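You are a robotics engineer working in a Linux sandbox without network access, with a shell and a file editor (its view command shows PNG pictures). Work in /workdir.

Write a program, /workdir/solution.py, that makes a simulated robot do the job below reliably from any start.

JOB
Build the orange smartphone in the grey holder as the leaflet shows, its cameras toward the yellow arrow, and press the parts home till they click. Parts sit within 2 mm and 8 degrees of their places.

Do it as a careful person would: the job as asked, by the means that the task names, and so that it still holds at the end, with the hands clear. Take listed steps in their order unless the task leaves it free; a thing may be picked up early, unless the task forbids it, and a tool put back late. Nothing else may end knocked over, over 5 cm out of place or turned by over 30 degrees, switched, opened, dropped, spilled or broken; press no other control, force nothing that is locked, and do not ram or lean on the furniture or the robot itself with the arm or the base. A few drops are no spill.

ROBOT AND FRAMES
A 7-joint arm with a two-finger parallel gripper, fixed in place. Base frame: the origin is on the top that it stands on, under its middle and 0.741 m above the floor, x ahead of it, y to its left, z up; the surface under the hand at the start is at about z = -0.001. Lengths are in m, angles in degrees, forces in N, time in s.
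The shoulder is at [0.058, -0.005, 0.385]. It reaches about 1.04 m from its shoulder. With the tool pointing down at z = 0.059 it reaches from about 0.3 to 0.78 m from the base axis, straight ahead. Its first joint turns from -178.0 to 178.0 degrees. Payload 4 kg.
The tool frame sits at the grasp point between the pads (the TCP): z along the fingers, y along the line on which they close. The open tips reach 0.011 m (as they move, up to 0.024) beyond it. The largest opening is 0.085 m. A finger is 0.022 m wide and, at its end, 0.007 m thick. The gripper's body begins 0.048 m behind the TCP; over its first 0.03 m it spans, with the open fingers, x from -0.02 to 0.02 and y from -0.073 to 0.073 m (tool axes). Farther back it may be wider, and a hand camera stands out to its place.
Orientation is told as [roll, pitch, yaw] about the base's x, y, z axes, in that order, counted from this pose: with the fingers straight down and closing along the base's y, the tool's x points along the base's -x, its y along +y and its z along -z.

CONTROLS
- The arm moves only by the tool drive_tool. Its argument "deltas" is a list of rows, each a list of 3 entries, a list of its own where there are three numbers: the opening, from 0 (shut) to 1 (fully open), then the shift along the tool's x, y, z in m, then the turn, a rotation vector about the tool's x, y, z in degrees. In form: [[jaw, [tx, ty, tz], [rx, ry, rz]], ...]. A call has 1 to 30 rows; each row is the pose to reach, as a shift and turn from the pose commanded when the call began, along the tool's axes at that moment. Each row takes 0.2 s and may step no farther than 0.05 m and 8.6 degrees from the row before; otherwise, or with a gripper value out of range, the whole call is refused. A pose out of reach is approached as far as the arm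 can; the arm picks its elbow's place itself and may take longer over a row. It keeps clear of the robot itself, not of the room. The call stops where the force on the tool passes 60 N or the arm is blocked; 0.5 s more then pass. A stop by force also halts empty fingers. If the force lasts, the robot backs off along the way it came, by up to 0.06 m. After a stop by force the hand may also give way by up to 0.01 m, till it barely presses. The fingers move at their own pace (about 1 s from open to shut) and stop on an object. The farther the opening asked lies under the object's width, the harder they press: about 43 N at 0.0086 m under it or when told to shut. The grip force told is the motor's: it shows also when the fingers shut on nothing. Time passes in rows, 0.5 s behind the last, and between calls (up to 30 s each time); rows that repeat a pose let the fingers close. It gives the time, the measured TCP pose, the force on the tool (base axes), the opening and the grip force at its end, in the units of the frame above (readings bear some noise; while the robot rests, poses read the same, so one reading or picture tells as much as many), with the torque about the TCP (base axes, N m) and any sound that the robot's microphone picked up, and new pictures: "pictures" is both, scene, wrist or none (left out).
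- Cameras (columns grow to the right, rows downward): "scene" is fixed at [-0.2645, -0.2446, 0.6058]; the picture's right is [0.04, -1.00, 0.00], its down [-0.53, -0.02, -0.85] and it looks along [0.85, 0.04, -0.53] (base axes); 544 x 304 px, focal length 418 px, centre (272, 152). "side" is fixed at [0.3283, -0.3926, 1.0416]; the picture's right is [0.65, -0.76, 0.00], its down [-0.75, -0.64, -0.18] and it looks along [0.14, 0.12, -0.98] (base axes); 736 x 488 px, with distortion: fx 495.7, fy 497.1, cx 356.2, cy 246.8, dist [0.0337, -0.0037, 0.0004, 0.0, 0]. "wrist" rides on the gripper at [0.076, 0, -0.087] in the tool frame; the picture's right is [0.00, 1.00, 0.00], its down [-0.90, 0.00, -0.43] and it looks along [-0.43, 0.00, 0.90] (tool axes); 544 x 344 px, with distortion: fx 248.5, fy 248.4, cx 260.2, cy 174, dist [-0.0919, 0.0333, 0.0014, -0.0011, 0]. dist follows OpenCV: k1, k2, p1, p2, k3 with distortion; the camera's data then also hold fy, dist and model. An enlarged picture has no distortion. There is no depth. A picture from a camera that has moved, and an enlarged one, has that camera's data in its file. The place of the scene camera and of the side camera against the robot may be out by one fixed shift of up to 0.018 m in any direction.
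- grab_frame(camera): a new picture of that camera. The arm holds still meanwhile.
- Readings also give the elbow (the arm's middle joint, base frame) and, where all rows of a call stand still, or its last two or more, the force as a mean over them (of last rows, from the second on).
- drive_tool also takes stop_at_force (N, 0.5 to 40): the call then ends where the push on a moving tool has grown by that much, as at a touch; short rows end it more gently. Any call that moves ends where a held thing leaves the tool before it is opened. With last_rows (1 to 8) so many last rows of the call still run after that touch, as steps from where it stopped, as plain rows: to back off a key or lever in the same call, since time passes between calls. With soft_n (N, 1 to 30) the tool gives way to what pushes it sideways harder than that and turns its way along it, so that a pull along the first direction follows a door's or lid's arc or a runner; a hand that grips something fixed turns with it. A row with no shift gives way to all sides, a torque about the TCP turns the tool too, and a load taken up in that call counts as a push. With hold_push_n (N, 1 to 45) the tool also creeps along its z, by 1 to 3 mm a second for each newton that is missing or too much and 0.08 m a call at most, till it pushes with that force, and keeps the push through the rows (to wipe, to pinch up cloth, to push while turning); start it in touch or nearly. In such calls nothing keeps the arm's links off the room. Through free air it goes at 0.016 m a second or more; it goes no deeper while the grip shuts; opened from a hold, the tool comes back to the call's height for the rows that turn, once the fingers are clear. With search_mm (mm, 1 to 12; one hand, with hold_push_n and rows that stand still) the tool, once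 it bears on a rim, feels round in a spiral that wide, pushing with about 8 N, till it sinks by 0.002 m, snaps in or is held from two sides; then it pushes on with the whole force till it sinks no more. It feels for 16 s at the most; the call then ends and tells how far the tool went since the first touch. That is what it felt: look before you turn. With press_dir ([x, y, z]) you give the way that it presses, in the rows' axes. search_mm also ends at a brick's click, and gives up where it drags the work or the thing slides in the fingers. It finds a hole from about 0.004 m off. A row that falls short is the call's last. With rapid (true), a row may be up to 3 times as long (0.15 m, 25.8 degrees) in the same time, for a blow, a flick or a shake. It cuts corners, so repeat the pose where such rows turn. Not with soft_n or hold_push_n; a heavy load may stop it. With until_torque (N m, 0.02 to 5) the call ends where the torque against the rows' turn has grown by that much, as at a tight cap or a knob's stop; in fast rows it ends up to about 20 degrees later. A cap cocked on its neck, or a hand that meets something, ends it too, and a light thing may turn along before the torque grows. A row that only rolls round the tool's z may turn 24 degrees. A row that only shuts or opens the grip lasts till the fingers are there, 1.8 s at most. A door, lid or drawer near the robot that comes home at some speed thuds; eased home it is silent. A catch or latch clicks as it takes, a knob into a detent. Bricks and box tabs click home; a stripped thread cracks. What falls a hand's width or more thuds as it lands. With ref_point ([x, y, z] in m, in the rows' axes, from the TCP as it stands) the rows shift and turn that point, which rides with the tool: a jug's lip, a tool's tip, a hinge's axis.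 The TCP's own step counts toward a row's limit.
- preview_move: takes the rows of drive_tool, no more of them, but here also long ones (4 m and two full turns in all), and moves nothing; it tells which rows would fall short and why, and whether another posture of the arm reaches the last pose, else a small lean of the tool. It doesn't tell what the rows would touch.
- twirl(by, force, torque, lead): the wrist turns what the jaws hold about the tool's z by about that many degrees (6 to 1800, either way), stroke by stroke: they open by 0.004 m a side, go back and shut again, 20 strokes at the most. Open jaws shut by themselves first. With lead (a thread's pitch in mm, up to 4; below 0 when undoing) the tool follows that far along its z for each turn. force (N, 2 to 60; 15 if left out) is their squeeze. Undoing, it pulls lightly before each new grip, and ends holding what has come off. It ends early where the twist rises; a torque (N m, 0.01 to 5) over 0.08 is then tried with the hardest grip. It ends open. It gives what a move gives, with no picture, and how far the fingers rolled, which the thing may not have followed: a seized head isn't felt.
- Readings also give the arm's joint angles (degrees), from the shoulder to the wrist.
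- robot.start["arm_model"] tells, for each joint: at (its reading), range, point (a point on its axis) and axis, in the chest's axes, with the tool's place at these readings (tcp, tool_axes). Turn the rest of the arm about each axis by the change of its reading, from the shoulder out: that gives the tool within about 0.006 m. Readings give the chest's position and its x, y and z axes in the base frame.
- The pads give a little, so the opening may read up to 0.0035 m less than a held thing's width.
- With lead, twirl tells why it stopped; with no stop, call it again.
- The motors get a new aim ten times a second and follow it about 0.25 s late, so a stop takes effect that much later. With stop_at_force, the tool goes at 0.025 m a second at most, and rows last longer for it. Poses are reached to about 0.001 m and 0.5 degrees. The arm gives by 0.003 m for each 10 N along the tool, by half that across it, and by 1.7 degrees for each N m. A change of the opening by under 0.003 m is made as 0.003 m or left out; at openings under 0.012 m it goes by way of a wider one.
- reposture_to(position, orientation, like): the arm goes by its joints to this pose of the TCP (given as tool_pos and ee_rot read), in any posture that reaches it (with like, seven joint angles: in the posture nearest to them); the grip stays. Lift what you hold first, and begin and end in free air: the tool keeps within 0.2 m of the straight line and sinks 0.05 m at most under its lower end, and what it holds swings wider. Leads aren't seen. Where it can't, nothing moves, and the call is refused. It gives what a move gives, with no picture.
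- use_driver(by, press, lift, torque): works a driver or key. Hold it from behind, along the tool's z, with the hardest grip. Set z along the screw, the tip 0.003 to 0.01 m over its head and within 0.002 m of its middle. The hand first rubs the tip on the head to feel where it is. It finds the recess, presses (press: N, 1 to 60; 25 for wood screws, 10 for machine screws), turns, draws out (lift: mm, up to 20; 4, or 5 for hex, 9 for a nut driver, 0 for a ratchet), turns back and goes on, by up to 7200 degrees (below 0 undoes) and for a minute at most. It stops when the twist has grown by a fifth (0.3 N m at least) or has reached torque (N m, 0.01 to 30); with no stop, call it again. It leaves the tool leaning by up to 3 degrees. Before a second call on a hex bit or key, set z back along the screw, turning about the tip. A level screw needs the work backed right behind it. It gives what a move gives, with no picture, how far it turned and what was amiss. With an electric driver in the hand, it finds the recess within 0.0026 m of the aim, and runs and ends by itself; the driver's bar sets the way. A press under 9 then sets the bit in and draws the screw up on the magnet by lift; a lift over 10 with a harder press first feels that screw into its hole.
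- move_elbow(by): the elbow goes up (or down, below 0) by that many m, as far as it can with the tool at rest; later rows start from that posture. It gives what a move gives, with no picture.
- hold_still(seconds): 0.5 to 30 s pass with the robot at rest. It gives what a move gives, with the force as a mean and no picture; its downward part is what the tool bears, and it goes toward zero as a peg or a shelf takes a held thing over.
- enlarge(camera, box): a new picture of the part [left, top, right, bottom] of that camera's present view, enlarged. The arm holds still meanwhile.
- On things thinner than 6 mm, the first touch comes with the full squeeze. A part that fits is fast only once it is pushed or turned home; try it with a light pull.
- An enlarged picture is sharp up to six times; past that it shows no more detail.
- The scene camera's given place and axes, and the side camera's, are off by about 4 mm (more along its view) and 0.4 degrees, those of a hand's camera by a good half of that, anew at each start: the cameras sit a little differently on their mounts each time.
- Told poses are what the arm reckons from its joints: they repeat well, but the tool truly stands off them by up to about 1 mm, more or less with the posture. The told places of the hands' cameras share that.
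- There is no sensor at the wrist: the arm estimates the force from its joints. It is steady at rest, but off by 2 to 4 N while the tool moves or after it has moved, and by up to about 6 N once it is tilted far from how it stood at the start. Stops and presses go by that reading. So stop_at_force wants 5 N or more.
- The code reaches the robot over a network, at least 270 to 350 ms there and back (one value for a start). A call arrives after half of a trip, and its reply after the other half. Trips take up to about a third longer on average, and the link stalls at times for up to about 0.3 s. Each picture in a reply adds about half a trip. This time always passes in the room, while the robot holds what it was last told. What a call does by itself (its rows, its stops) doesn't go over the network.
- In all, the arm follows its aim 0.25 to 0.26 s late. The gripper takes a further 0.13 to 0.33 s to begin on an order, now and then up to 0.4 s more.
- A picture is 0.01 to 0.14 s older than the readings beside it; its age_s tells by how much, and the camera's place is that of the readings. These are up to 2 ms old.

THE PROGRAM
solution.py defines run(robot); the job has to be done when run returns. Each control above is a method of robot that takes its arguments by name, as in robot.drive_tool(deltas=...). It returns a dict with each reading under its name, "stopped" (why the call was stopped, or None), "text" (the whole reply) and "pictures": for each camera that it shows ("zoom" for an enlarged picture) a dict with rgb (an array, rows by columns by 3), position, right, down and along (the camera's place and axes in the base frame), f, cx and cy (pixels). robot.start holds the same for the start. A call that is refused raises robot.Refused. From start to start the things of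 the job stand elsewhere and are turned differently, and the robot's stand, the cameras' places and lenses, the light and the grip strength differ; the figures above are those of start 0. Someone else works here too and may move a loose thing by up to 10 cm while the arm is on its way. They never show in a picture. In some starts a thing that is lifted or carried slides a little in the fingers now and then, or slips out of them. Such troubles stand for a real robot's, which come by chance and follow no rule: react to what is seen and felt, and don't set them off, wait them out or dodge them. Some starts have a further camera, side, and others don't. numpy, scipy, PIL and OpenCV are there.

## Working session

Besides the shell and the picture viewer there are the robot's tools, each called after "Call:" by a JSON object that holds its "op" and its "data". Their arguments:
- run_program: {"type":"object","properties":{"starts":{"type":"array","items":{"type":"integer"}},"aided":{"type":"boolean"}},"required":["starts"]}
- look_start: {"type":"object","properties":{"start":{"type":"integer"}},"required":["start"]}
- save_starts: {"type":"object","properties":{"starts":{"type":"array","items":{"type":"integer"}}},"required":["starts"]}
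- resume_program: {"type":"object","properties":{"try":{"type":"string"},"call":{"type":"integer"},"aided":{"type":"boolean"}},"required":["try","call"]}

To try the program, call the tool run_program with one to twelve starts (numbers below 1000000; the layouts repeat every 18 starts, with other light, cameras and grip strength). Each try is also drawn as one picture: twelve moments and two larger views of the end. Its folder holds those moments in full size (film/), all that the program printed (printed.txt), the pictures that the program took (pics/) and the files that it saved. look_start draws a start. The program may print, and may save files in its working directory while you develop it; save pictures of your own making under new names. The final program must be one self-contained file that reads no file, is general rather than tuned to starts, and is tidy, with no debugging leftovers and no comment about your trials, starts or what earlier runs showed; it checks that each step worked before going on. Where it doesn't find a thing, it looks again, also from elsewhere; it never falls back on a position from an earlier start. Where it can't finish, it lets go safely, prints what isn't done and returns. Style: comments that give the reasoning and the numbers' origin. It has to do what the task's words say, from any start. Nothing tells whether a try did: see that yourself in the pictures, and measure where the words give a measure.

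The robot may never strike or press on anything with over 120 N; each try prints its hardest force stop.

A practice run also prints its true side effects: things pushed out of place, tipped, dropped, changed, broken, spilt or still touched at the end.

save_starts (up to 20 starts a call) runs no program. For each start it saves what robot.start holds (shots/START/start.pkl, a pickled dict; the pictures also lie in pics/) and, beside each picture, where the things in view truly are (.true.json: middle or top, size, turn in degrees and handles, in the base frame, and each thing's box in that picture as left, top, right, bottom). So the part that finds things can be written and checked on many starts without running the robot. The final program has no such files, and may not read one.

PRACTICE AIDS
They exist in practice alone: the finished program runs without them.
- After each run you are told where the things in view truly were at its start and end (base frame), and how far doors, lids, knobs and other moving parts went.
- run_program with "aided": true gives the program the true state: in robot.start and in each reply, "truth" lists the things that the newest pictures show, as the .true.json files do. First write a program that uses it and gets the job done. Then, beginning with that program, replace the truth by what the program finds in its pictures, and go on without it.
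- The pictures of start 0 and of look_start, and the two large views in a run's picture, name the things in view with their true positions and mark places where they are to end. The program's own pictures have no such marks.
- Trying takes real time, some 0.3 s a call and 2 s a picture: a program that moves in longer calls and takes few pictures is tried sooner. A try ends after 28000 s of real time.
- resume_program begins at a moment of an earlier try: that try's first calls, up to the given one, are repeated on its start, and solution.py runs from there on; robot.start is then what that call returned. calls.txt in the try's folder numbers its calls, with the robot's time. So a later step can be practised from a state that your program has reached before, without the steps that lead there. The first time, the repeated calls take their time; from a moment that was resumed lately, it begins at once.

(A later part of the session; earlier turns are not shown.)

```bash
cd /workdir && sed -n 330,642p src/6_job.py
```

```text
    def check_hold(self, view, lifted=True):
        """Measures how the part sits in the hand. The pads centre it, but not along their width."""
        arm, hold = self.arm, self.hold
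        planned = inv(hold.grip.T)
        guess = arm.T @ planned @ flattened(hold.grip.T @ hold.taken)
        for sighting in spot(view, hold.part, guess, 5, 3, HELD):
            T = sighting.T
            # In one picture a slide down the pads looks like a shift along them, but a carried part slides down.
            if lifted and apart(T, guess) > 0.4:
                lower = (fit(hold.part, [view], view.slide(T, T[2, 3] - by), HELD)[0] for by in np.arange(0, 3.5, 0.2))
                T = min(lower, key=lambda P: apart(P, guess))
            T = inv(arm.T) @ T
            if sighting.score > 0.3 and abs(T[1, 3] - planned[1, 3]) < 1 and arm.opening > hold.grip.width - 2:
                hold.T = T
                return
        self.dazzled.append(arm.T)
        raise Trouble(f"the {hold.part.name} does not sit in the fingers")

    def let_go(self):
        arm, hold = self.arm, self.hold
        self.at[hold.part], self.hold = arm.T @ hold.T, None
        arm.grip(hold.grip.width + 2 * PLAY - 1)
        # A part that is tipped topples toward the hand, which therefore backs off along the fingers.
        back = hold.grip.side + 9 + hold.part.size.max() / 2 * (tilt_of(arm.T) > 45)
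        arm.drive(line(arm.T, arm.T @ level(z=-back) if tilt_of(arm.T) > 45 else raised(arm.T, back), 10))

    def can_turn_over(self, T):
        """Whether a hand that leans all the way could take something from about T."""
        hands = (T @ Grip(0, np.eye(4), shift, OVER[0], 0).T for shift in (-10, 10))
        return all(self.reaches(hand) and self.bench.roomy(hand, None) for hand in hands)

    def lay_aside(self):
        """Lays the held part on bare table, where the hand can take it again as it likes."""
        arm, bench, hold, part = self.arm, self.bench, self.hold, self.hold.part
        turning = hold.release == OVER[1]
        hand = pose(turn=(0, next(self.tosses) if turning and part.size.max() < 30 else hold.release, 0)) @ DOWN
        corners = carry(hand @ hold.T, bench.shape(part).corners())
        body = np.vstack([carry(inv(hold.grip.T), hold.grip.points), HULL + (0, 0, 3)])
        extent = np.ptp(corners, axis=0)
        # It topples from its lowest edge, and then takes up more room on that side.
        fall = np.hypot(extent[0], extent[2]) - extent[0]
        way = np.sign(corners[:, 0].mean() - corners[corners[:, 2].argmin(), 0])
        hand = level(*-corners.mean(0)[:2] - (way * fall / 2, 0), -min(*corners[:, 2], *carry(hand, body)[:, 2])) @ hand
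        half = (extent + (fall, 0, 0)) / 2 + (12 if part.size.max() > 80 else 22)
        footprint = lattice(np.eye(4), 7, 1 / 7).reshape(-1, 3) * half
        still_overturned = bench.shape(part) is part.overturned[0] and not turning

        def fits(place):
            return (self.reaches(place @ hand) and bench.bare(carry(place, footprint)).all()
                    and (-26 < hold.release < 46 or bench.roomy(place @ hand, None))
                    and (not still_overturned or self.can_turn_over(place)))

        points = carry(self.at[HOLDER], [(x, y, 0) for x in range(-300, 401, 15) for y in range(-300, 141, 15)])
        places = [arm.upright(*point, twist) @ DOWN for point in points[bench.bare(points)]
                  if arm.leeway(raised(arm.upright(*point), 25)) > 25 for twist in range(-125, 126, 25)]
        places.sort(key=lambda place: apart(place, arm.T) + 2 * abs(arm.twist(place @ DOWN) - arm.twist(arm.T)))
        places = list(itertools.islice(filter(fits, places), 40))
        if not places:
            raise Trouble(f"there is no room to lay the {part.name} down")
        place = min(places, key=lambda place: bench.doubts(place @ hand))
        arm.travel(raised(place @ hand, 14), bench.table + CARRY + fall)
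        arm.touch(14 if turning else 24)  # the camera is not to touch
        rolled = arm.opening < hold.grip.width - 2
        self.let_go()
        if rolled or abs(hold.release - hold.grip.lean) > 40 or tilt_of(self.at[part]) > 5:
            bench.note(part, part, place)  # it has toppled, and how is left to the next look
            bench.fallen.add(part)

    def locate(self, base, view):
        """Measures the thing that a part goes onto. What is built on it helps, though each part may sit a little off."""
        if base is HOLDER:  # which is screwed down
            return
        base = FRAME if base is MAIN_BOARD else base  # too little of the board shows beside a shield
        on_it = [step for step in STEPS if step.part in self.at and step.base in (base, MAIN_BOARD) and step.part is not base]
        things = [base] + [step.part for step in on_it if step in self.built and base is FRAME]
        views = [view.behind([step.part.box(self.at[step.part], 0.6) for step in on_it if step.part is not thing])
                 for thing in things]
        seats = [inv(self.at[base]) @ self.at[thing] for thing in things]

        def measure(guess):
            def sights(x):
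                moves = [level(dx, dy, 0, yaw) for dx, dy, yaw in x.reshape(-1, 3)]
                return [(view, thing, guess @ moves[0] @ seat @ move)
                        for view, thing, seat, move in zip(views, things, seats, [np.eye(4)] + moves[1:])]

            x, shares = adjust(sights, [1, 1, 1] + [0.12, 0.12, 0.6] * (len(things) - 1), reaches([view], guess, 1.2))
            return sum(np.square(shares)), sights(x)[0][2]

        # The frame has 1.5 mm of play in the holder, and a fit may stick on the wrong one of two near edges.
        score, T = max((measure(self.at[base] @ level(*shift)) for shift in ((0, 0), (1, 1), (1, -1), (-1, 1), (-1, -1))),
                       key=lambda result: result[0] * 0.8 ** apart(result[1], self.at[base]))
        if score < 0.1:
            raise Trouble(f"the {base.name} is not where it was")
        self.at[base] = T
        for step in self.built:
            if step.part not in (base, FRAME):
                self.at[step.part] = self.seat(step)

    def place(self, step):
        arm, hold, part = self.arm, self.hold, step.part

        def aim():
            there = raised(self.seat(step), step.hover)
            fingers = carry(there @ inv(hold.T) @ inv(hold.grip.T), hold.grip.points)
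            return raised(there, max(self.bench.overlap(fingers, part) + 0.35, 0))

        hidden = part is COVER  # it hides the frame, which is therefore measured from beside it
        self.travel(arm.within_reach(raised(aim(), 7) @ inv(hold.T) @ level(0, 75 * hidden, -20 * hidden)))
        if hidden:
            view = arm.look(carry(self.at[step.base], step.base.corners(3)))
            self.locate(step.base, view.behind([part.box(arm.T @ hold.T, 1)]))
            arm.move(raised(aim(), 7) @ inv(hold.T))
        for k in range(10):
            view = arm.look(carry(aim(), part.corners(24)))
            self.check_hold(view)
            if not hidden:
                self.locate(step.base, view.behind([part.box(arm.T @ hold.T, 1)]))
            # The seats leave 0.3 mm all round, and the bevels a little more.
            miss = abs(carry(inv(aim()) @ arm.T @ hold.T, part.corners()) - part.corners()).max(0)
            if arm.bears() or k and miss[:2].max() < 0.22 + 0.02 * k and miss[2] < 0.6 + 0.1 * k:
                break
            goal, corners = aim() @ inv(hold.T), carry(hold.T, part.corners())
            arm.jog(goal, corners, (0.13, 0.13, 0.35), lift=4.5)
            arm.settle(goal, corners, (0.3, 0.3, 0.35), lift=4.5)
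        if step.hover > step.release + 1.5 + (not step.proud):
            arm.touch(step.hover - step.release)
        self.let_go()

    def look_down_on(self, thing, T):
        """A picture from almost straight above; the larger the thing, the farther up and aside the fingers go."""
        arm, size = self.arm, thing.size.max()
        arm.jaw = 0
        over = level(*T[:2, 3], self.bench.table + CARRY + 0.55 * max(size - 25, 0), yaw_of(arm.T)) @ DOWN
        if tilt_of(arm.T) > 15 or abs(arm.twist(over)) > 165 or apart(arm.T, over) > 150:
            over = arm.upright(*over[:3, 3], np.clip(arm.twist(arm.T), -120, 120))
        self.travel(arm.within_reach(over @ level(-45)))
        return arm.look(carry(T, thing.corners(max(20 - size / 8, 5))))

    def inspect(self, step):
        """Measures a part near its seat; returns how far off its middle and its worst corner are, and how far it is turned."""
        part, seat = step.part, raised(self.seat(step), max(step.proud, 0.5))
        self.at[part] = seat
        for again in (False, True):
            view = self.bench.examine(part) if again else self.look_down_on(part, seat)
            sightings = spot(view, part, seat, 10, 25, AFAR if part is SENSOR else FLAT)  # its bevel may or may not show
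            if sightings and sightings[0].score > (SURE if again else LIKELY):
                break
        else:
            self.bench.fallen.add(part)
            raise Trouble(f"the {part.name} does not lie flat at its seat")
        self.bench.note(part, part, view.slide(flattened(sightings[0].T), seat[2, 3]))
        if part is not COVER:
            self.locate(step.base, view)
        miss = inv(self.seat(step)) @ self.at[part]
        corner = abs(carry(miss, part.corners()) - part.corners())[:, :2].max()
        return norm(miss[:2, 3]), corner, abs(yaw_of(miss)) * bool(part.folds)

    def put_finger_on(self, part, T, turns=90, along=7.0, across=0.0):
        """Touches a part that lies at about T; returns how much higher it truly lies.

        To keep clear of other things, the pads may stand so far off its middle, `along` and `across` their width.
        """
        arm, top = self.arm, FLOOR if part is FRAME else part.height
        stances = [(shift, 0) for shift in np.linspace(-along, along, 2 * int(along / 3) + 1)] + [(0, 20), (0, 40)]
        grips = [Grip(0, level(yaw=yaw) @ level(y=y), *stance, top, top)
                 for yaw in range(0, 360, turns) for y in {0, across, -across} for stance in stances]
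        hand = T @ min(grips, key=lambda g: (
            999 * (not self.reaches(T @ g.T)) + 5 * max(self.bench.overlap(carry(T, g.points), part) + 1.9, 0) + g.lean
            + abs(g.shift) / 20 + norm(g.origin[:2, 3]) / 10 + abs(arm.twist(T @ g.T) - arm.twist(arm.T)) / 200)).T
        return self.feel(hand, 3)

    def nudge(self, step, wiggle):
        """Drags a part to its seat under a fingertip."""
        arm, T = self.arm, self.at[step.part]
        self.put_finger_on(step.part, T)
        seat, start = self.seat(step), raised(arm.T, -BEAR)
        end = raised(seat, T[2, 3] - seat[2, 3]) @ inv(T) @ start
        circle = [level(0.9 * np.cos(t), 0.9 * np.sin(t)) @ end for t in np.repeat(np.linspace(0, 2 * np.pi, 7), 2)]
        arm.drive([start, start] + line(start, end, 0.7, 2)[:22] + [end], rest=1)
        if wiggle:
            arm.drive(circle + [end])
        arm.rise(12)

    def press(self, step, clicks):
        """Presses a part with the shut fingers; returns whether it is home. `clicks` were heard before its own."""
        arm, part, seat = self.arm, step.part, self.seat(step)
        proud = self.put_finger_on(part, raised(seat, 1.4)) + 1.4
        start, sent, clicked = arm.T, np.zeros(3), False
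        if part is FRAME and abs(proud) < 1:
            self.at[FRAME][2, 3] = seat[2, 3] + proud
        # A catch needs up to 45 N, and clicks half way in, so one more step follows. A loose part is only made sure of.
        with contextlib.suppress(Trouble):  # the robot's force limit may end the press early
            while not clicked and arm.force[2] < (52 if step.proud else 12) and sent[2] > -38:
                clicked = arm.clicks > clicks
                # The joints give so that the tips drift sideways as they press; each step takes that back.
                move = np.append(start[:2, 3] - arm.T[:2, 3] + arm.force[:2] / 8, -3 if arm.force[2] < 40 else -2)
                arm.drive([pose(move) @ arm.T], rest=1)
                sent += move
        relieved = pose(-sent) @ arm.T
        arm.drive(line(arm.T, relieved, 8) + [raised(relieved, 8)])
        return arm.clicks > clicks or proud < 0.6

    def seat_part(self, step):
        """Gets a part that lies at its seat home."""
        arm, clicks, play, misses = self.arm, self.arm.clicks, 1.0 * (step.part is FRAME), []
        while True:
            middle, corner, askew = self.inspect(step)
            lined_up = middle < 0.8 + play and corner < 1.0 + play and askew < 5  # a catch would also take it 9 degrees askew
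            if (lined_up or arm.clicks > clicks) and self.press(step, clicks):
                break
            stuck = len(misses) > 3 or len(misses) > 1 and middle > max(1.5, 0.8 * misses[-2])
            if stuck or step.part is GLASS and middle > 2.5:  # dragged so far, its edge would catch on its seat's
                self.bench.fallen.add(step.part)
                raise Trouble(f"the {step.part.name} does not go home as it lies")
            self.nudge(step, wiggle=bool(misses) or middle < 0.8)
            misses.append(middle)
        self.built.append(step)
        if arm.clicks > clicks:
            self.clicked.append(step)
            self.at[step.part] = self.seat(step)

    def audit(self):
        """Parts without a catch may have been jolted out of their pockets; any that look so are seated again."""
        def score(step, view):
            seat = self.seat(step)
            return max([s.score for s in spot(view, step.part, seat, 3, 6, FLAT) if apart(s.T, seat) < 1.2], default=0)

        view = self.look_down_on(FRAME, self.at[FRAME])
        self.locate(FRAME, view)
        loose = [step for step in STEPS[:0:-1]
                 if step in self.built and step not in self.clicked and not self.bench.covered(step.part)]
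        # A part that leans on its pocket's wall may look right from above, so before the cover goes on all are felt.
        if any(step not in self.built for step in STEPS if COVER not in (step.part, step.base)):
            # In the wide picture an empty pocket may pass for a steel part.
            loose = [step for step in loose if score(step, view) < CERTAIN
                     and score(step, self.arm.look(carry(self.seat(step), step.part.corners(16)))) < LIKELY]
        for step in loose:
            self.built.remove(step)
            self.seat_part(step)

    def lies_at_seat(self, step):
        miss = inv(self.seat(step)) @ self.at[step.part]
        return norm(miss[:2, 3]) < 9 and abs(yaw_of(miss)) < 25 and step.part not in self.bench.fallen

    def fit_part(self, step):
        if step.part not in self.at:
            self.bench.search(step.part)
        if not self.lies_at_seat(step):
            self.pick(step)
            if not self.hold.direct:
                self.lay_aside()
                return
            self.place(step)
        self.seat_part(step)
        if step.base in (FRAME, MAIN_BOARD) and step.part is not COVER:
            self.audit()

    def recover(self):
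        """Gets the hand empty and clear after a step that went wrong."""
        arm, hold = self.arm, self.hold
        if hold and hold.part in self.at:
            self.hold = None
            arm.grip(hold.grip.width + 2 * PLAY)
        elif hold and not arm.holds():
            self.hold = None
            self.bench.lose(hold.part, arm.T @ hold.T)
        arm.move(arm.within_reach(self.above(arm.T)))
        if self.hold:
            self.lay_aside()

    def attempt(self, action, *arguments):
        """Returns whether an action went through; if not, the hand is left clear for the next one."""
        try:
            if self.hold:
                self.recover()
            action(*arguments)
            return True
        except Trouble as trouble:
            print(trouble)
        with contextlib.suppress(Trouble):
            self.recover()
        return False

    def build(self):
        if not any(self.attempt(self.prepare) for _ in range(3)):
            raise Trouble("the work could not be made out")
        tries = dict.fromkeys(STEPS, 0)
        while len(self.built) < len(STEPS):
            step = next(step for step in STEPS if step not in self.built)
            tries[step] += 1
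            if tries[step] > 30:  # each go at turning a part over may take three
                raise Trouble(f"the {step.part.name} does not go in")
            self.attempt(self.fit_part, step)

    def withdraw(self):
        """Sets down whatever is still in the hand, and takes the hand away."""
        arm = self.arm
        if self.hold:
            arm.touch(arm.T[2, 3] - self.bench.table)
            self.let_go()
        arm.move(arm.within_reach(raised(arm.T, max(200 - arm.T[2, 3], 0))))


def run(robot):
    job = Job(robot)
    for stage in (job.build, job.withdraw):
        try:
            stage()
        except Trouble as trouble:
            print(f"Stopping: {trouble}.")
    missing = [step.part.name for step in STEPS if step not in job.built]
    print(f"Not fitted: {', '.join(missing)}." if missing else "The phone is built.")
```

```bash
cd /workdir && cat src/1_geometry.py src/2_kit.py; cat dev/wrap.py
```

```text
"""Builds the orange smartphone in its holder, in the leaflet's order.

Lengths are in mm and angles in degrees; poses are 4 x 4 matrices in the base frame.
"""
import contextlib
import copy
import functools
import itertools
from dataclasses import dataclass

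import cv2
import numpy as np
from scipy.ndimage import binary_fill_holes
from scipy.spatial.transform import Rotation


class Trouble(Exception):
    """A step did not work out."""


# ------------------------------------------------------------------ geometry

DOWN = np.diag([-1.0, 1.0, -1.0, 1.0])  # the tool's axes at roll = pitch = yaw = 0
inv = np.linalg.inv
norm = np.linalg.norm


def pose(place=(0, 0, 0), turn=(0, 0, 0)):
    T = np.eye(4)
    T[:3, :3] = cv2.Rodrigues(np.radians(np.asarray(turn, float)))[0]
    T[:3, 3] = place
    return T


def level(x=0.0, y=0.0, z=0.0, yaw=0.0):
    return pose((x, y, z), (0, 0, yaw))


def carry(T, points):
    return np.asarray(points) @ T[:3, :3].T + T[:3, 3]


def turn_of(T):
    return Rotation.from_matrix(T[:3, :3]).as_rotvec(degrees=True)


def yaw_of(T):
    return np.degrees(np.arctan2(-T[0, 1], T[1, 1]))


def tilt_of(T):
    return np.degrees(np.arccos(min(1.0, abs(T[2, 2]))))


def flattened(T):
    return level(*T[:3, 3], yaw_of(T))


def wrap(angle, period=360.0):
    return (angle + period / 2) % period - period / 2


def apart(A, B):
    """Distance between two poses as seen from above."""
    return norm(A[:2, 3] - B[:2, 3])


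# ------------------------------------------------------------------- the kit
# Sizes, patterns and colours are measured on enlarged pictures of the kit. A model's
# origin is the middle of its underside; +y is the end that goes toward the arrow.

STEEL, WHITE, BLACK, SLATE = (150, 150, 148), (185, 185, 180), (45, 45, 48), (100, 103, 112)
GOLD, COPPER, RED, ORANGE = (175, 138, 48), (170, 98, 52), (165, 45, 42), (195, 72, 42)
GREEN, BLUE, LENS, INK = (45, 108, 62), (40, 62, 120), (45, 55, 105), (15, 17, 27)
TABLE = (82, 114, 95)


@dataclass
class Face:
    """A level rounded rectangle of one colour.

    Where a wall has the colour of the face above it, the edge that shows is the wall's
    foot. `near` and `far` give that height for the sides toward and away from the camera.
    """
    colour: tuple
    w: float
    h: float
    z: float
    r: float = 0.0
    x: float = 0.0
    y: float = 0.0
    near: float = None
    far: float = None
    exact: bool = True  # whether the outline is true to the thing

    def depth(self, points):
        """How far points lie inside the outline (negative outside)."""
        d = abs(points[..., :2] - (self.x, self.y)) - (self.w / 2 - self.r, self.h / 2 - self.r)
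        return self.r - norm(np.maximum(d, 0), axis=-1) - np.minimum(d.max(-1), 0)

    def outline(self, step):
        """Rows of x, y, outward normal, near height and far height along the outline."""
        a, b, rows = self.w / 2 - self.r, self.h / 2 - self.r, []

        def spread(half):
            n = int(np.ceil(2 * half / step)) if half > 0.35 else 0
            return ((np.arange(n) + 0.5) * 2 / max(n, 1) - 1) * half

        for s in (1, -1):
            rows += [(u, s * self.h / 2, 0, s) for u in spread(a)]
            rows += [(s * self.w / 2, u, s, 0) for u in spread(b)]
        if self.r > 1.2 or not rows:
            n = 4 * int(np.ceil(2 * self.r / step))
            for t in (np.arange(n) + 0.5) * 2 * np.pi / n:
                c, s = np.cos(t), np.sin(t)
                rows.append((np.sign(c) * a + self.r * c, np.sign(s) * b + self.r * s, c, s))
        heights = [self.z if z is None else z for z in (self.near, self.far)]
        return np.array([(x + self.x, y + self.y, nx, ny, *heights) for x, y, nx, ny in rows])


def disc(colour, d, z, **more):
    return Face(colour, d, d, z, d / 2, **more)


def grid(colour, w, h, z, xs, ys, **more):
    return [Face(colour, w, h, z, x=x, y=y, **more) for x in xs for y in ys]


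class Model:
    """How a thing looks from above: faces painted one over the other."""

    def __init__(self, name, height, folds, faces, rim=True, behind=None, legs=0.0, bevel=0.0):
        self.name, self.faces, self.height, self.behind = name, faces, height, behind
        self.legs = legs  # a bracket is a thin plate on two legs of this height, at its ends along x
        self.folds = folds  # it looks the same after 1/folds of a turn; 0 if it is round
        self.size = np.array([2 * max(abs(f.x) + f.w / 2 for f in faces),
                              2 * max(abs(f.y) + f.h / 2 for f in faces)])
        self.colours = np.array([f.colour for f in faces] + [behind or BLACK], float)
        outlines = [f.outline(np.sqrt(self.size.prod()) / 40 + 0.4) for f in faces if f.exact]
        edges = np.vstack(outlines)
        inner, outer = (self.face_at(edges[:, :2] + s * edges[:, 2:4]) for s in (-0.1, 0.1))
        step = self.colours[outer] - self.colours[inner]
        keep = np.where(outer < 0, rim, step.any(1))
        # The colour step across an edge is known, except at the rim, where anything may lie behind.
        # Metal brightens and darkens with the light, so of a small step only the change of hue counts.
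        step -= step.mean(1, keepdims=True) * (abs(step.mean(1, keepdims=True)) < 40)
        known = ((outer >= 0) | bool(behind)) & (norm(step, axis=1) > 10)
        step *= (known / np.maximum(norm(step, axis=1), 1))[:, None]
        edges[:, :2] -= bevel * edges[:, 2:4]
        self.edges, self.steps = edges[keep], step[keep]
        self.widths = np.repeat([min(f.w, f.h) for f in faces if f.exact], [len(o) for o in outlines])[keep]
        # Points away from all edges, with the face that each lies on, for comparing colours.
        points = (np.random.default_rng(0).random((300, 2)) - 0.5) * self.size
        index, clear = self.face_at(points), np.min([abs(f.depth(points)) for f in faces], 0)
        keep = (index >= 0) & (clear > 0.2 + self.size.min() / 100)
        self.patches = np.c_[points, self.height_at(points)][keep], index[keep]

    @functools.lru_cache(maxsize=None)
    def blurred(self, blur):
        """The colours at the patches when details are smeared over `blur` mm."""
        points, own = self.patches
        index = self.face_at(points[:, None, :2] + blur * np.random.default_rng(0).normal(size=(24, 2)))
        return self.colours[np.where(index < 0, own[:, None], index)].mean(1)

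    def overturned(self):
        """The plain shapes that a fallen part may show: on its back and, if it is stout, on a side."""
        body, (w, h), t = self.faces[0], self.size, self.height
        folds = 2 if self.folds == 1 else self.folds
        bevel = 0.25 * (body.colour in (STEEL, GOLD, COPPER))  # a bright face ends where its bevel begins
        back = Face(body.colour, w, h, t - self.legs - 0.3, body.r, near=body.near if t > 5 else None)
        return [Model(self.name, t, folds, [back], behind=self.behind, legs=self.legs, bevel=bevel)] + [
            Model(self.name, high, 2, [Face(body.colour, long + 0.5 - 1.2 * min(body.r, 3), t - 0.2, high - 0.4)], bevel=bevel)
            for long, high in {(w, h), (h, w)} if high < 6 * t]

    def face_at(self, points):
        index = np.full(points.shape[:-1], -1)
        for k, face in enumerate(self.faces):
            index[face.depth(points) > 0] = k
        return index

    def height_at(self, points):
        return np.array([face.z for face in self.faces] + [-np.inf])[self.face_at(points)]

    def corners(self, margin=0.0):
        x, y = self.size / 2 + margin
        return np.array(list(itertools.product((-x, x), (-y, y), (0, self.height))))

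    def box(self, T, margin=0.0):
        corners = self.corners(margin)
        return T, corners[0], corners[-1]


FLOOR, RIM = 2.4, 3.8  # heights of the frame's pocket floors and of the walls between them

JACK = Model("headphone jack", 4.2, 2, [
    Face(GREEN, 7, 14, 4.0, 0.8), *grid(GOLD, 1.5, 2.2, 4.2, (-2, 2), (-4, 0, 4))])
EARPIECE = Model("earpiece", 3.4, 2, [Face(STEEL, 15, 9, 3.1, 0.8), Face(BLACK, 12, 6, 3.4, 1.5)])
FRONT_CAMERA = Model("front camera", 4.0, 4, [
    Face(GOLD, 9, 9, 3.7, 0.8), disc(BLACK, 6.4, 4), disc(LENS, 1.4, 4)])
REAR_CAMERA = Model("rear camera", 5.0, 4, [
    Face(STEEL, 12, 12, 4.6, 0.8), disc(BLACK, 9.4, 5), disc(LENS, 2, 5)])
MOTOR = Model("vibration motor", 3.4, 0, [disc(STEEL, 9.9, 3.1), disc(RED, 8, 3.4)])
CARD_READER = Model("memory card reader", 3.2, 2, [
    Face(STEEL, 11, 14, 2.9, 0.8), *grid(GOLD, 0.8, 8, 3.2, np.arange(-3.5, 4, 1.4), (0,))])
SIM_READER = Model("sim reader", 3.2, 2, [
    Face(STEEL, 11, 24, 2.9, 0.8), *grid(BLACK, 2, 4, 3.2, (-2.4, 2.4), (-7, 0, 7))])
SPEAKER = Model("loudspeaker", 4.2, 2, [
    Face(BLACK, 19, 15, 3.9, 1.5, near=0.5), Face(SLATE, 14, 10, 4.2, 2)])
PORT_BOARD = Model("charging port board", 4.2, 1, [
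    Face(GREEN, 28, 15, 1.5, 1, near=0.8), Face(STEEL, 8.8, 7, 4.2, 0.8, 2.6, -4, exact=False),
    Face(BLACK, 8, 3.4, 2.6, 0, -8, 3.7, near=1.6),
    *[Face(STEEL, 0.8, 1.5, 1.6, x=x, y=y) for x, y in ((-2.67, 5.5), (4.9, 5.25), (-9.87, -1.15))],
    *[Face(STEEL, 1.5, 0.8, 1.6, x=x, y=y) for x, y in ((5.33, 3.52), (-9.24, 0.52), (-6.97, -5.69), (-5.67, 0))]])
MAIN_BOARD = Model("main board", 2.6, 1, [
    Face(BLUE, 50, 22, 2.6, 1), Face(WHITE, 3.8, 13.2, 2.6, x=21.6),
    Face(GOLD, 14.55, 16.55, 1.6, 0.8, 11, near=2.6), Face(BLUE, 12.5, 14.5, 1.6, 0.5, 11),
    Face(GOLD, 24.55, 16.55, 1.6, 0.8, -10.5, near=2.6), Face(BLUE, 22.5, 14.5, 1.6, 0.5, -10.5),
    Face(BLACK, 8, 9, 1.6, x=11), Face(BLACK, 11, 11, 1.6, x=-13), Face(BLACK, 5, 7, 1.6, x=-3.5, y=2)])
SMALL_SHIELD = Model("small shield", 2.8, 2, [
    Face(COPPER, 14, 16, 2.5, 0.6), *grid(BLACK, 1, 1, 2.8, (-3.5, 3.5), (-4, 0, 4), r=0.5)])
LARGE_SHIELD = Model("large shield", 2.8, 2, [
    Face(STEEL, 24, 16, 2.5, 0.6), *grid(BLACK, 1, 1, 2.8, (-6, 6), (-4, 0, 4), r=0.5)])
BATTERY = Model("battery", 4.6, 1, [
    Face(BLACK, 40, 57, 4.2, 1.5, near=0.5), Face(WHITE, 38, 49, 4.6, 0.5, y=-3),
    Face(COPPER, 38, 5.6, 4.6, y=24.9)], rim=False)  # its black rim does not show on the frame
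WIDE_BRACKET = Model("wide bracket", 4.8, 2, [
    Face(BLACK, 53.2, 21, 4.6, near=3.8), Face(SLATE, 40, 14, 4.8)], legs=3.6)
NARROW_BRACKET = Model("narrow bracket", 4.2, 2, [
    Face(STEEL, 52.6, 14, 4.2), *grid(GOLD, 40, 1.4, 4.2, (0,), (-3, 3))], legs=3.0)
COVER = Model("orange cover", 7.8, 1, [
    Face(ORANGE, 59, 126, 7.8, 8, near=0), disc(GOLD, 8, 6.8, y=26),
    disc(BLACK, 10, 7.1, x=-18, y=51)], behind=SLATE)  # all else is less orange
COVER_PATCH = Model("patch of the cover", 7.8, 0, [disc(ORANGE, 7, 7.8)])
SENSOR = Model("fingerprint sensor", 2.8, 0, [disc(STEEL, 11.8, 2.5), disc(WHITE, 10, 2.8, exact=False)])
# In some light the sensor's steel is as bright as its white face. Only the edge between them tells its top from its back.
SENSOR_FACE = Model("sensor's face", 2.8, 0, [disc(STEEL, 11.8, 2.5), disc(WHITE, 10, 2.8)], rim=False)
GLASS = Model("camera glass", 2.8, 4, [
    Face(STEEL, 15, 15, 2.5, 1.5), Face(INK, 13, 13, 2.8, 1), disc(LENS, 7, 2.8)])

# The middles of the frame's pockets, which are 0.3 mm wider all round than their parts.
POCKETS = {JACK: (22, 50), EARPIECE: (-2, 53), FRONT_CAMERA: (12, 53), REAR_CAMERA: (-18, 51),
           MOTOR: (21, -32), CARD_READER: (21, -16), SIM_READER: (21, 6), SPEAKER: (15, -50),
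           PORT_BOARD: (-10.5, -50), MAIN_BOARD: (0, 31.5), BATTERY: (-6.5, -10.5)}
FRAME = Model("frame", RIM, 1, [
    Face(STEEL, 59, 126, FLOOR, 8), Face(BLACK, 56.4, 123.4, RIM, 6.7, near=FLOOR),
    *[Face(STEEL, *(part.size + 0.6), FLOOR, 0 if part.folds else 5.3, x, y, near=RIM)
      for part, (x, y) in POCKETS.items()]], rim=False)  # its shiny rim shows several edges

# The holder's bed carries the frame. The arrow is drawn as a disc inside its triangle.
PLATE, BED = 10.2, 24.0
SCREW_HEADS = grid(WHITE, 7.6, 7.6, PLATE + 1, (-42.5, 42.5), (-79, 79), r=3.8)
HOLDER = Model("holder", BED, 1, [
    Face(SLATE, 101, 174, PLATE, 6, near=0), Face(BLACK, 45, 134, BED, near=PLATE),
    *grid(BLACK, 67, 16, BED + 3, (0,), (-59, 59), near=PLATE), *SCREW_HEADS,
    disc(GOLD, 13, BED, y=75, exact=False)])
ARROW = Model("arrow", BED, 0, [disc(GOLD, 10, BED)])
HOLDER_BOXES = [  # round the plate, the bed, the corner blocks and the arrow
    ((-50.5, -87, 0), (50.5, 87, PLATE + 1)), ((-22.5, -67, 0), (22.5, 67, BED)),
    *[((x - 5.5, y - 8, 0), (x + 5.5, y + 8, BED + 3.9)) for x in (-28, 28) for y in (-59, 59)],
    *[((-half, 69, 0), (half, 88 - 1.2 * half, BED)) for half in (4, 7, 10, 13)]]

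# The sides of the two shut fingers as the wrist camera sees them, with the slit between the pads.
FINGERS = Model("fingers", 0, 2, [Face(SLATE, 11.2, 33.8, 0), Face(BLACK, 1.6, 33.8, 0)])

CATCH = 4.4  # a catch takes hold from 3.6 mm above its seat; any lower, a part in the fingers would shake the frame


@dataclass(eq=False)
class Step:
    """A part, what it goes onto, and its seat there."""
    part: Model
    base: Model
    seat: np.ndarray
    proud: float = 0.0  # how far a catch holds it above its seat until it is pressed; 0 if it drops in
    walls: float = 1.6  # how high above the seat something is in its way

    @property
    def hover(self):
        """The height above the seat at which the part is lined up."""
        return max(self.walls + 0.35, CATCH * bool(self.proud))

    @property
    def release(self):
        """The height at which it is let go. Dropped into its catch, a light part may bounce out."""
        return 2.5 if self.part in (SMALL_SHIELD, SENSOR, GLASS) else CATCH * bool(self.proud)


def pocket(part, proud=0.0, **more):
    return Step(part, FRAME, level(*POCKETS[part], FLOOR), proud, **more)


# The leaflet's steps 2 to 12, one to a line. Within a line, the order leaves room for the fingers.
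STEPS = [
    Step(FRAME, HOLDER, level(z=BED), walls=6),
    pocket(JACK), pocket(EARPIECE),
    pocket(FRONT_CAMERA, 1.4), pocket(REAR_CAMERA, 1.4),
    pocket(MOTOR), pocket(CARD_READER), pocket(SIM_READER),
    pocket(PORT_BOARD, 1.4), pocket(SPEAKER),
    pocket(MAIN_BOARD, 1.4, walls=5.2),  # the fingers reach below it, and have to stay above the jack
    *[Step(shield, MAIN_BOARD, level(x, 0, 1.8), 1.2) for shield, x in ((SMALL_SHIELD, 11), (LARGE_SHIELD, -10.5))],
    pocket(BATTERY, 1.4, walls=4.2),
    *[Step(bracket, FRAME, level(0, y, RIM), 1.4, walls=4.6) for bracket, y in ((WIDE_BRACKET, 31.5), (NARROW_BRACKET, -50))],
    Step(COVER, FRAME, level(z=FLOOR), 1.4, walls=7),
    Step(SENSOR, COVER, level(0, 26, 6.8), 1.2), Step(GLASS, COVER, level(-18, 51, 6.8), 1.2)]



# ---- DEV WRAPPER
import pickle, sys, time, traceback, os
np.set_printoptions(precision=2, suppress=True, linewidth=200)
_log = open('log.txt', 'w', buffering=1); _N = [0]; TRUTH = {}
def show(T): return str(np.r_[T[:3, 3], yaw_of(T), tilt_of(T)].round(2).tolist())
def dbg(*a): print('   #', *a, file=_log)
class _Robot:
    def __init__(s, r):
        s._r = r; s.start = r.start; s.Refused = r.Refused
        for t in r.start.get('truth') or []: TRUTH[t['name']] = t
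    def __getattr__(s, n):
        def call(**k):
            _N[0] += 1
            if _N[0] > CFG.get('calls', 9e9) or time.time() - _T0 > CFG.get('real', 9e9): raise SystemExit('limit')
            who = '<'.join(f.name for f in traceback.extract_stack()[::-1][1:8] if f.name not in ('command', '_drive2', '_pick2', '_drive4'))
            try: r = getattr(s._r, n)(**k)
            except s.Refused as e: print(_N[0], n, who, 'REFUSED', e, file=_log); raise
            for t in r.get('truth') or []: TRUTH[t['name']] = t
            try: watch(r.get('truth') or [])
            except Exception as e: dbg('watch', repr(e))
            o = {a: b for a, b in k.items() if a not in ('deltas', 'camera', 'position', 'orientation', 'like')}
            if 'tool_pos' in r:
                extra = {a: b for a, b in r.items() if a not in s.start and a not in ('truth', 'pictures') and 'mean' not in a and 'joints allow' not in a and 'stopped' not in a}
                odd = [l for l in r['text'].split('\n') if l.split(':')[0] not in r and not l.startswith('stopped')]
                if odd: extra['TEXT'] = odd
                print(_N[0], who, len(k.get('deltas', [])), o or '', 't', r['time'], (np.array(r['tool_pos']) * 1000).round(1).tolist(), r['ee_rot'], 'F', r['contact_force'], 'o', round(r['opening'] * 1000, 1), r['gripper_force'],
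                      np.round(r['joint angles']).astype(int).tolist() if 'travel' in who else '', (r['stopped'] or '')[11:50], extra or '', file=_log)
            else: print(_N[0], who, o, file=_log)
            return r
        return call
os.makedirs('v', exist_ok=True)
_look = Arm.look
def _look2(s, *a, **k):
    v = _look(s, *a, **k); v.n = _N[0]; v.tool = s.T; v.truth = dict(TRUTH)
    d = dict(v.__dict__); d['rgb'] = np.clip(v.rgb + .5, 0, 255).astype(np.uint8); pickle.dump(d, open(f'v/{v.n}.pkl', 'wb'))
    return v
Arm.look = _look2
def draw(v, model, T):
    if not hasattr(v, 'im'): v.im = np.ascontiguousarray(np.clip(v.rgb[..., ::-1], 0, 255).astype(np.uint8))
    P = carry(T, edges_of(model, T, v.T[:3, 3])[0])
    for p in v.pixels(P)[v.shows(P)]: cv2.circle(v.im, tuple(int(round(x * 16)) for x in p), 10, (0, 255, 255), -1, cv2.LINE_AA, 4)
    cv2.putText(v.im, str(getattr(v, 'n', 0)), (4, 18), 0, .6, (255, 0, 255), 2); cv2.imwrite(f'v/{getattr(v, "n", 0)}.jpg', v.im)
_fit = fit
def fit(model, views, T, *a, **k):
    R, share = _fit(model, views, T, *a, **k)
    who = traceback.extract_stack()[-2].name
    if who not in ('spot', '<genexpr>', 'shows_face'):
        dbg('fit', who, model.name, [getattr(v, 'n', 0) for v in views], show(R), 'd', (inv(T) @ R)[:3, 3], turn_of(inv(T) @ R), 'share %.2f' % share)
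        for v in views: draw(v, model, R)
    return R, share
_spot = spot
def spot(view, model, *a, **k):
    t = time.process_time(); S = _spot(view, model, *a, **k)
    if S and S[0].score > .25 and not any(f.name in ("survey", "find_holder", "search", "readings", "audit") for f in traceback.extract_stack()): dbg('spot', model.name, getattr(view, 'n', 0), [(round(float(s.score), 2), show(s.T)) for s in S[:2]], '%.1fs' % (time.process_time() - t)); draw(view, model, S[0].T)
    return S
def _wrap(cls, name, after):
    f = getattr(cls, name)
    def g(s, *a, **k):
        r = f(s, *a, **k); after(s, r, *a); return r
    setattr(cls, name, g)
_wrap(Job, 'plan', lambda s, h, step: dbg('RES plan', step.part.name, ([step.part] + step.part.overturned).index(s.bench.shape(step.part)), show(s.at[step.part]), h and ('w', h.grip.width, 'yaw', round(yaw_of(h.grip.T)), 'shift', round(float(h.grip.shift), 1), 'lean', h.grip.lean, 'foot 0', 'turn', 0 if h.direct else f'tip{h.release:.0f}', 'doubts', int(s.bench.doubts(s.at[step.part] @ h.grip.T)))))
_wrap(Job, 'inspect', lambda s, m, step: dbg('RES inspect', _N[0], step.part.name, show(inv(s.seat(step)) @ s.at[step.part])))
_loc = Job.locate
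def _loc2(s, base, view):
    T = s.at[base]; _loc(s, base, view); d = inv(T) @ s.at[base]; draw(view, base, s.at[base])
    dbg('fit locate', base.name, [view.n], show(s.at[base]), 'd', show(d))
    if norm(d[:2, 3]) > .7 and base is not HOLDER: dbg('RES shift %.1f' % norm(d[:2, 3]))
Job.locate = _loc2
_wrap(Job, 'nudge', lambda s, m, step: dbg('RES nudge', _N[0]))
_wrap(Job, 'feel', lambda s, z, T, d: dbg('RES feel', _N[0], 'z %.2f off %.2f' % (T[2, 3] + z - fingertip(0), z)))
_wrap(Job, 'check_hold', lambda s, r, v: dbg('RES hold', v.n, (s.hold.grip.T @ s.hold.T)[:3, 3], turn_of(s.hold.grip.T @ s.hold.T), 'o %.1f' % s.arm.opening))
_wrap(Job, 'check_hold', lambda s, r, v: abs((s.hold.T - s.hold.taken)[:3, 3]).max() > .3 and dbg('RES slide', v.n, (s.hold.T - s.hold.taken)[:3, 3].round(1)))
_wrap(Bench, 'search', lambda s, r, p: dbg('RES search', _N[0], show(s.at[p]), 'cpu %.0f' % time.process_time()))
_wrap(Bench, 'examine', lambda s, r, p: dbg('RES examine', r.n, ([p] + p.overturned).index(s.shape(p)), show(s.at[p])))
_wrap(Bench, 'readings', lambda s, r, p, v, *a: (dbg('readings', v.n, [(round(float(x.score), 2), ([p] + p.overturned).index(x.shape), show(x.T)) for x in r[:2]]), r and draw(v, r[0].shape, r[0].T)))
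_wrap(Job, 'drag_out', lambda s, r, p: dbg('RES drag'))
_wrap(Job, 'swing', lambda s, r, p: dbg('RES swing'))
_wrap(Bench, 'survey', lambda s, r, *a: dbg('RES survey', _N[0], 'missing', [x.name for x in a[0] if x not in s.at], 'cpu %.0f' % time.process_time()))
MODELS = {m.name: m for m in [HOLDER] + [x.part for x in STEPS]}
_fp = Job.fit_part; _ALL = list(STEPS)
def _fp2(s, step):
    os.makedirs('state', exist_ok=True)
    pickle.dump(dict(at={m.name: T for m, T in s.at.items()}, built=[_ALL.index(x) for x in s.built], clicked=[_ALL.index(x) for x in s.clicked], steps=[_ALL.index(x) for x in STEPS], table=s.bench.table, mount=s.arm.mount, jaw=s.arm.jaw, stands={m.name: b for m, b in s.bench.stands.items()}, last={m.name: b for m, b in s.bench.last.items()}, n=_N[0], mats=np.packbits(s.bench.mats > 0), fallen=[m.name for m in s.bench.fallen],
                     dir=os.getcwd(), nover=len(s.bench.overviews), shapes={m.name: ([m] + m.overturned).index(x) for m, x in s.bench.shapes.items()}, mirages=[(m.name, T) for m, T in s.bench.mirages], T=s.arm.T, joints=s.arm.joints, tried=s.tried), open(f'state/{_N[0]}.pkl', 'wb'))
    if not os.path.exists('state/start.pk'): pickle.dump(_START[0], open('state/start.pk', 'wb'))
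    for j, (v, a) in enumerate(s.bench.overviews):
        if not os.path.exists(f'state/over{j}.pk'): pickle.dump(({k: x for k, x in v.__dict__.items() if k not in ('rgb', 'im')}, a), open(f'state/over{j}.pk', 'wb'))
    dbg('RES ======', step.part.name, 'call', _N[0], 'real %.0f' % (time.time() - _T0))
    if os.path.exists('/workdir/STOP') or step.part.name == CFG.get('stop'): raise SystemExit('stop')
    _TRIES[step] = _TRIES.get(step, 0) + 1
    if _TRIES[step] > CFG.get('tries', 99):
        if step.part is FRAME or not CFG.get('skip'): raise SystemExit('tries')
        print('SKIP'); STEPS[:] = [x for x in STEPS if x is not step and x.base is not step.part]; return
    return _fp(s, step)
_TRIES = {}
Job.fit_part = _fp2
_START = [None]; _T0 = time.time()
import json
CFG = json.load(open('/workdir/dev/cfg.json'))
_prep = Job.prepare
def _prep2(s):
    if not _STATE: return _prep(s)
    d = _STATE[0]; s.arm.read(_STATE[1]); s.arm.mount, s.arm.jaw, s.bench.table = d['mount'], d['jaw'], d['table']; s.bench.stands, s.bench.last = ({MODELS[k]: b for k, b in d[f].items()} for f in ('stands', 'last'))
    s.at.update({MODELS[k]: T for k, T in d['at'].items()}); s.built, s.clicked, STEPS[:] = ([_ALL[k] for k in d[f]] for f in ('built', 'clicked', 'steps'))
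    s.bench.mats = np.unpackbits(d['mats'])[:s.bench.mats.size].reshape(s.bench.mats.shape) - .5; s.bench.fallen = {MODELS[k] for k in d['fallen']}
    for vd, a in d['over']:
        v = View.__new__(View); v.__dict__ = vd; s.bench.overviews.append((v, a))
Job.prepare = _prep2
_STATE = []
_run0 = run
def _run(robot):
    if 'wrist' not in robot.start.get('pictures', {}):
        if 'cases' in CFG: CFG.update(min(CFG['cases'], key=lambda c: abs(c['time'] - robot.start['time'])))
        d = pickle.load(open(CFG['state'], 'rb')); d['start'] = pickle.load(open(d['dir'] + '/state/start.pk', 'rb')); d['over'] = [pickle.load(open(d['dir'] + f'/state/over{j}.pk', 'rb')) for j in range(d['nover'])]; _STATE[:] = d, robot.start; robot.start = d['start']; _N[0] = d['n']
    _START[0] = robot.start
    if CFG.get('only'): STEPS[:] = [x for x in STEPS if any(k in x.part.name for k in CFG['only'])]
    _run0(robot)
def run(robot):
    t = time.time()
    global print
    _print = print
    def print(*a, **k):
        if 'file' in k or str(a[0]).startswith('calls'): _print(*a, **k)
        if 'file' not in k: _print('>>>', *a, file=_log)
    try: _run(_Robot(robot))
    except BaseException: print(traceback.format_exc()[-100:]); dbg(traceback.format_exc())
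    print('calls', _N[0], 'real %.0f cpu %.0f' % (time.time() - t, time.process_time()))
import builtins; print = builtins.print
# forced drops for testing the recovery: cfg "drop" = chance per first carry
_rng = np.random.default_rng(); _DROP = [None, set()]
_drive = Arm.drive; _pick = Job.pick
def _pick2(s, step):
    _DROP[0] = None
    if step not in _DROP[1] and _rng.random() < CFG.get('drop', 0):
        _DROP[1].add(step); _DROP[0] = int(_rng.choice([_rng.integers(2, 8), _rng.integers(8, 24), _rng.integers(8, 24), _rng.integers(24, 45)]))
    _pick(s, step)
def _drive2(s, poses, rest=3, **o):
    if _DROP[0] is not None and s.holds() and s.opening > s.jaw + 5 and len(poses) > 1:
        if _DROP[0] < len(poses):
            k, _DROP[0] = _DROP[0], None; dbg('RES drop')
            steps = [inv(s.T) @ T for T in (poses + poses[-1:] * 3)[:k + 4]]
            s.command('drive_tool', True, deltas=[[(s.jaw if j <= k else min(s.opening + 8, OPEN)) / OPEN, (S[:3, 3] / 1000).tolist(), turn_of(S).tolist()] for j, S in enumerate(steps)])
            s.stopped = 'the held thing left the tool'; raise Trouble('forced')
        _DROP[0] -= len(poses)
    _drive(s, poses, rest, **o)
if CFG.get('drop'): Arm.drive = _drive2; Job.pick = _pick2
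# truth watch (aided runs only)
_JOB = []; _ji = Job.__init__; _SEEN = {}
def _ji2(s, r): _ji(s, r); _JOB[:] = [s]
Job.__init__ = _ji2
def tname(part): return next((n for n in TRUTH if all(w in n.split() for w in part.name.split())), None)
def tpose(part):
    t = TRUTH[tname(part)]; return level(*np.multiply(t['centre'][:2], 1000), t['foot_top_z'][0] * 1000, t['yaw']), t.get('tilt', 0)
def tdev(step):
    F = tpose(FRAME)[0]; S = step.seat if step.base is FRAME else next(x for x in _ALL if x.part is step.base).seat @ step.seat
    T, tilt = tpose(step.part); d = inv(F @ S) @ T
    return round(float(norm(d[:2, 3])), 1), round(float(d[2, 3]), 1), round(float(wrap(yaw_of(d), 360 / step.part.folds))) if step.part.folds else 0, tilt
def watch(things):
    if not _JOB or not tname(FRAME): return
    names = {t['name'] for t in things}
    for step in _JOB[0].built:
        if step.part is not FRAME and tname(step.part) in names:
            d = tdev(step); bad = d[0] > 2.2 or abs(d[1]) > 1.2 or abs(d[2]) > 4 or d[3] > 2
            if bad != _SEEN.get(step, False): dbg('RES true', _N[0], step.part.name[:9], 'BAD' if bad else 'ok', d)
            _SEEN[step] = bad
_wd = Job.withdraw
def _wd2(s):
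    if TRUTH and FRAME in s.at and len(s.built) > 1 and not s.hold:
        s.look_down_on(FRAME, s.at[FRAME])
        for y in (-60, 0, 60): s.arm.look(carry(s.at[FRAME], [(0, y, 0)]))
        dbg('RES true end', 'VERDICT', [(x.part.name, tname(x.part) and tdev(x)) for x in s.built if _SEEN.get(x, x.part is not FRAME)])
    _wd(s)
Job.withdraw = _wd2
```

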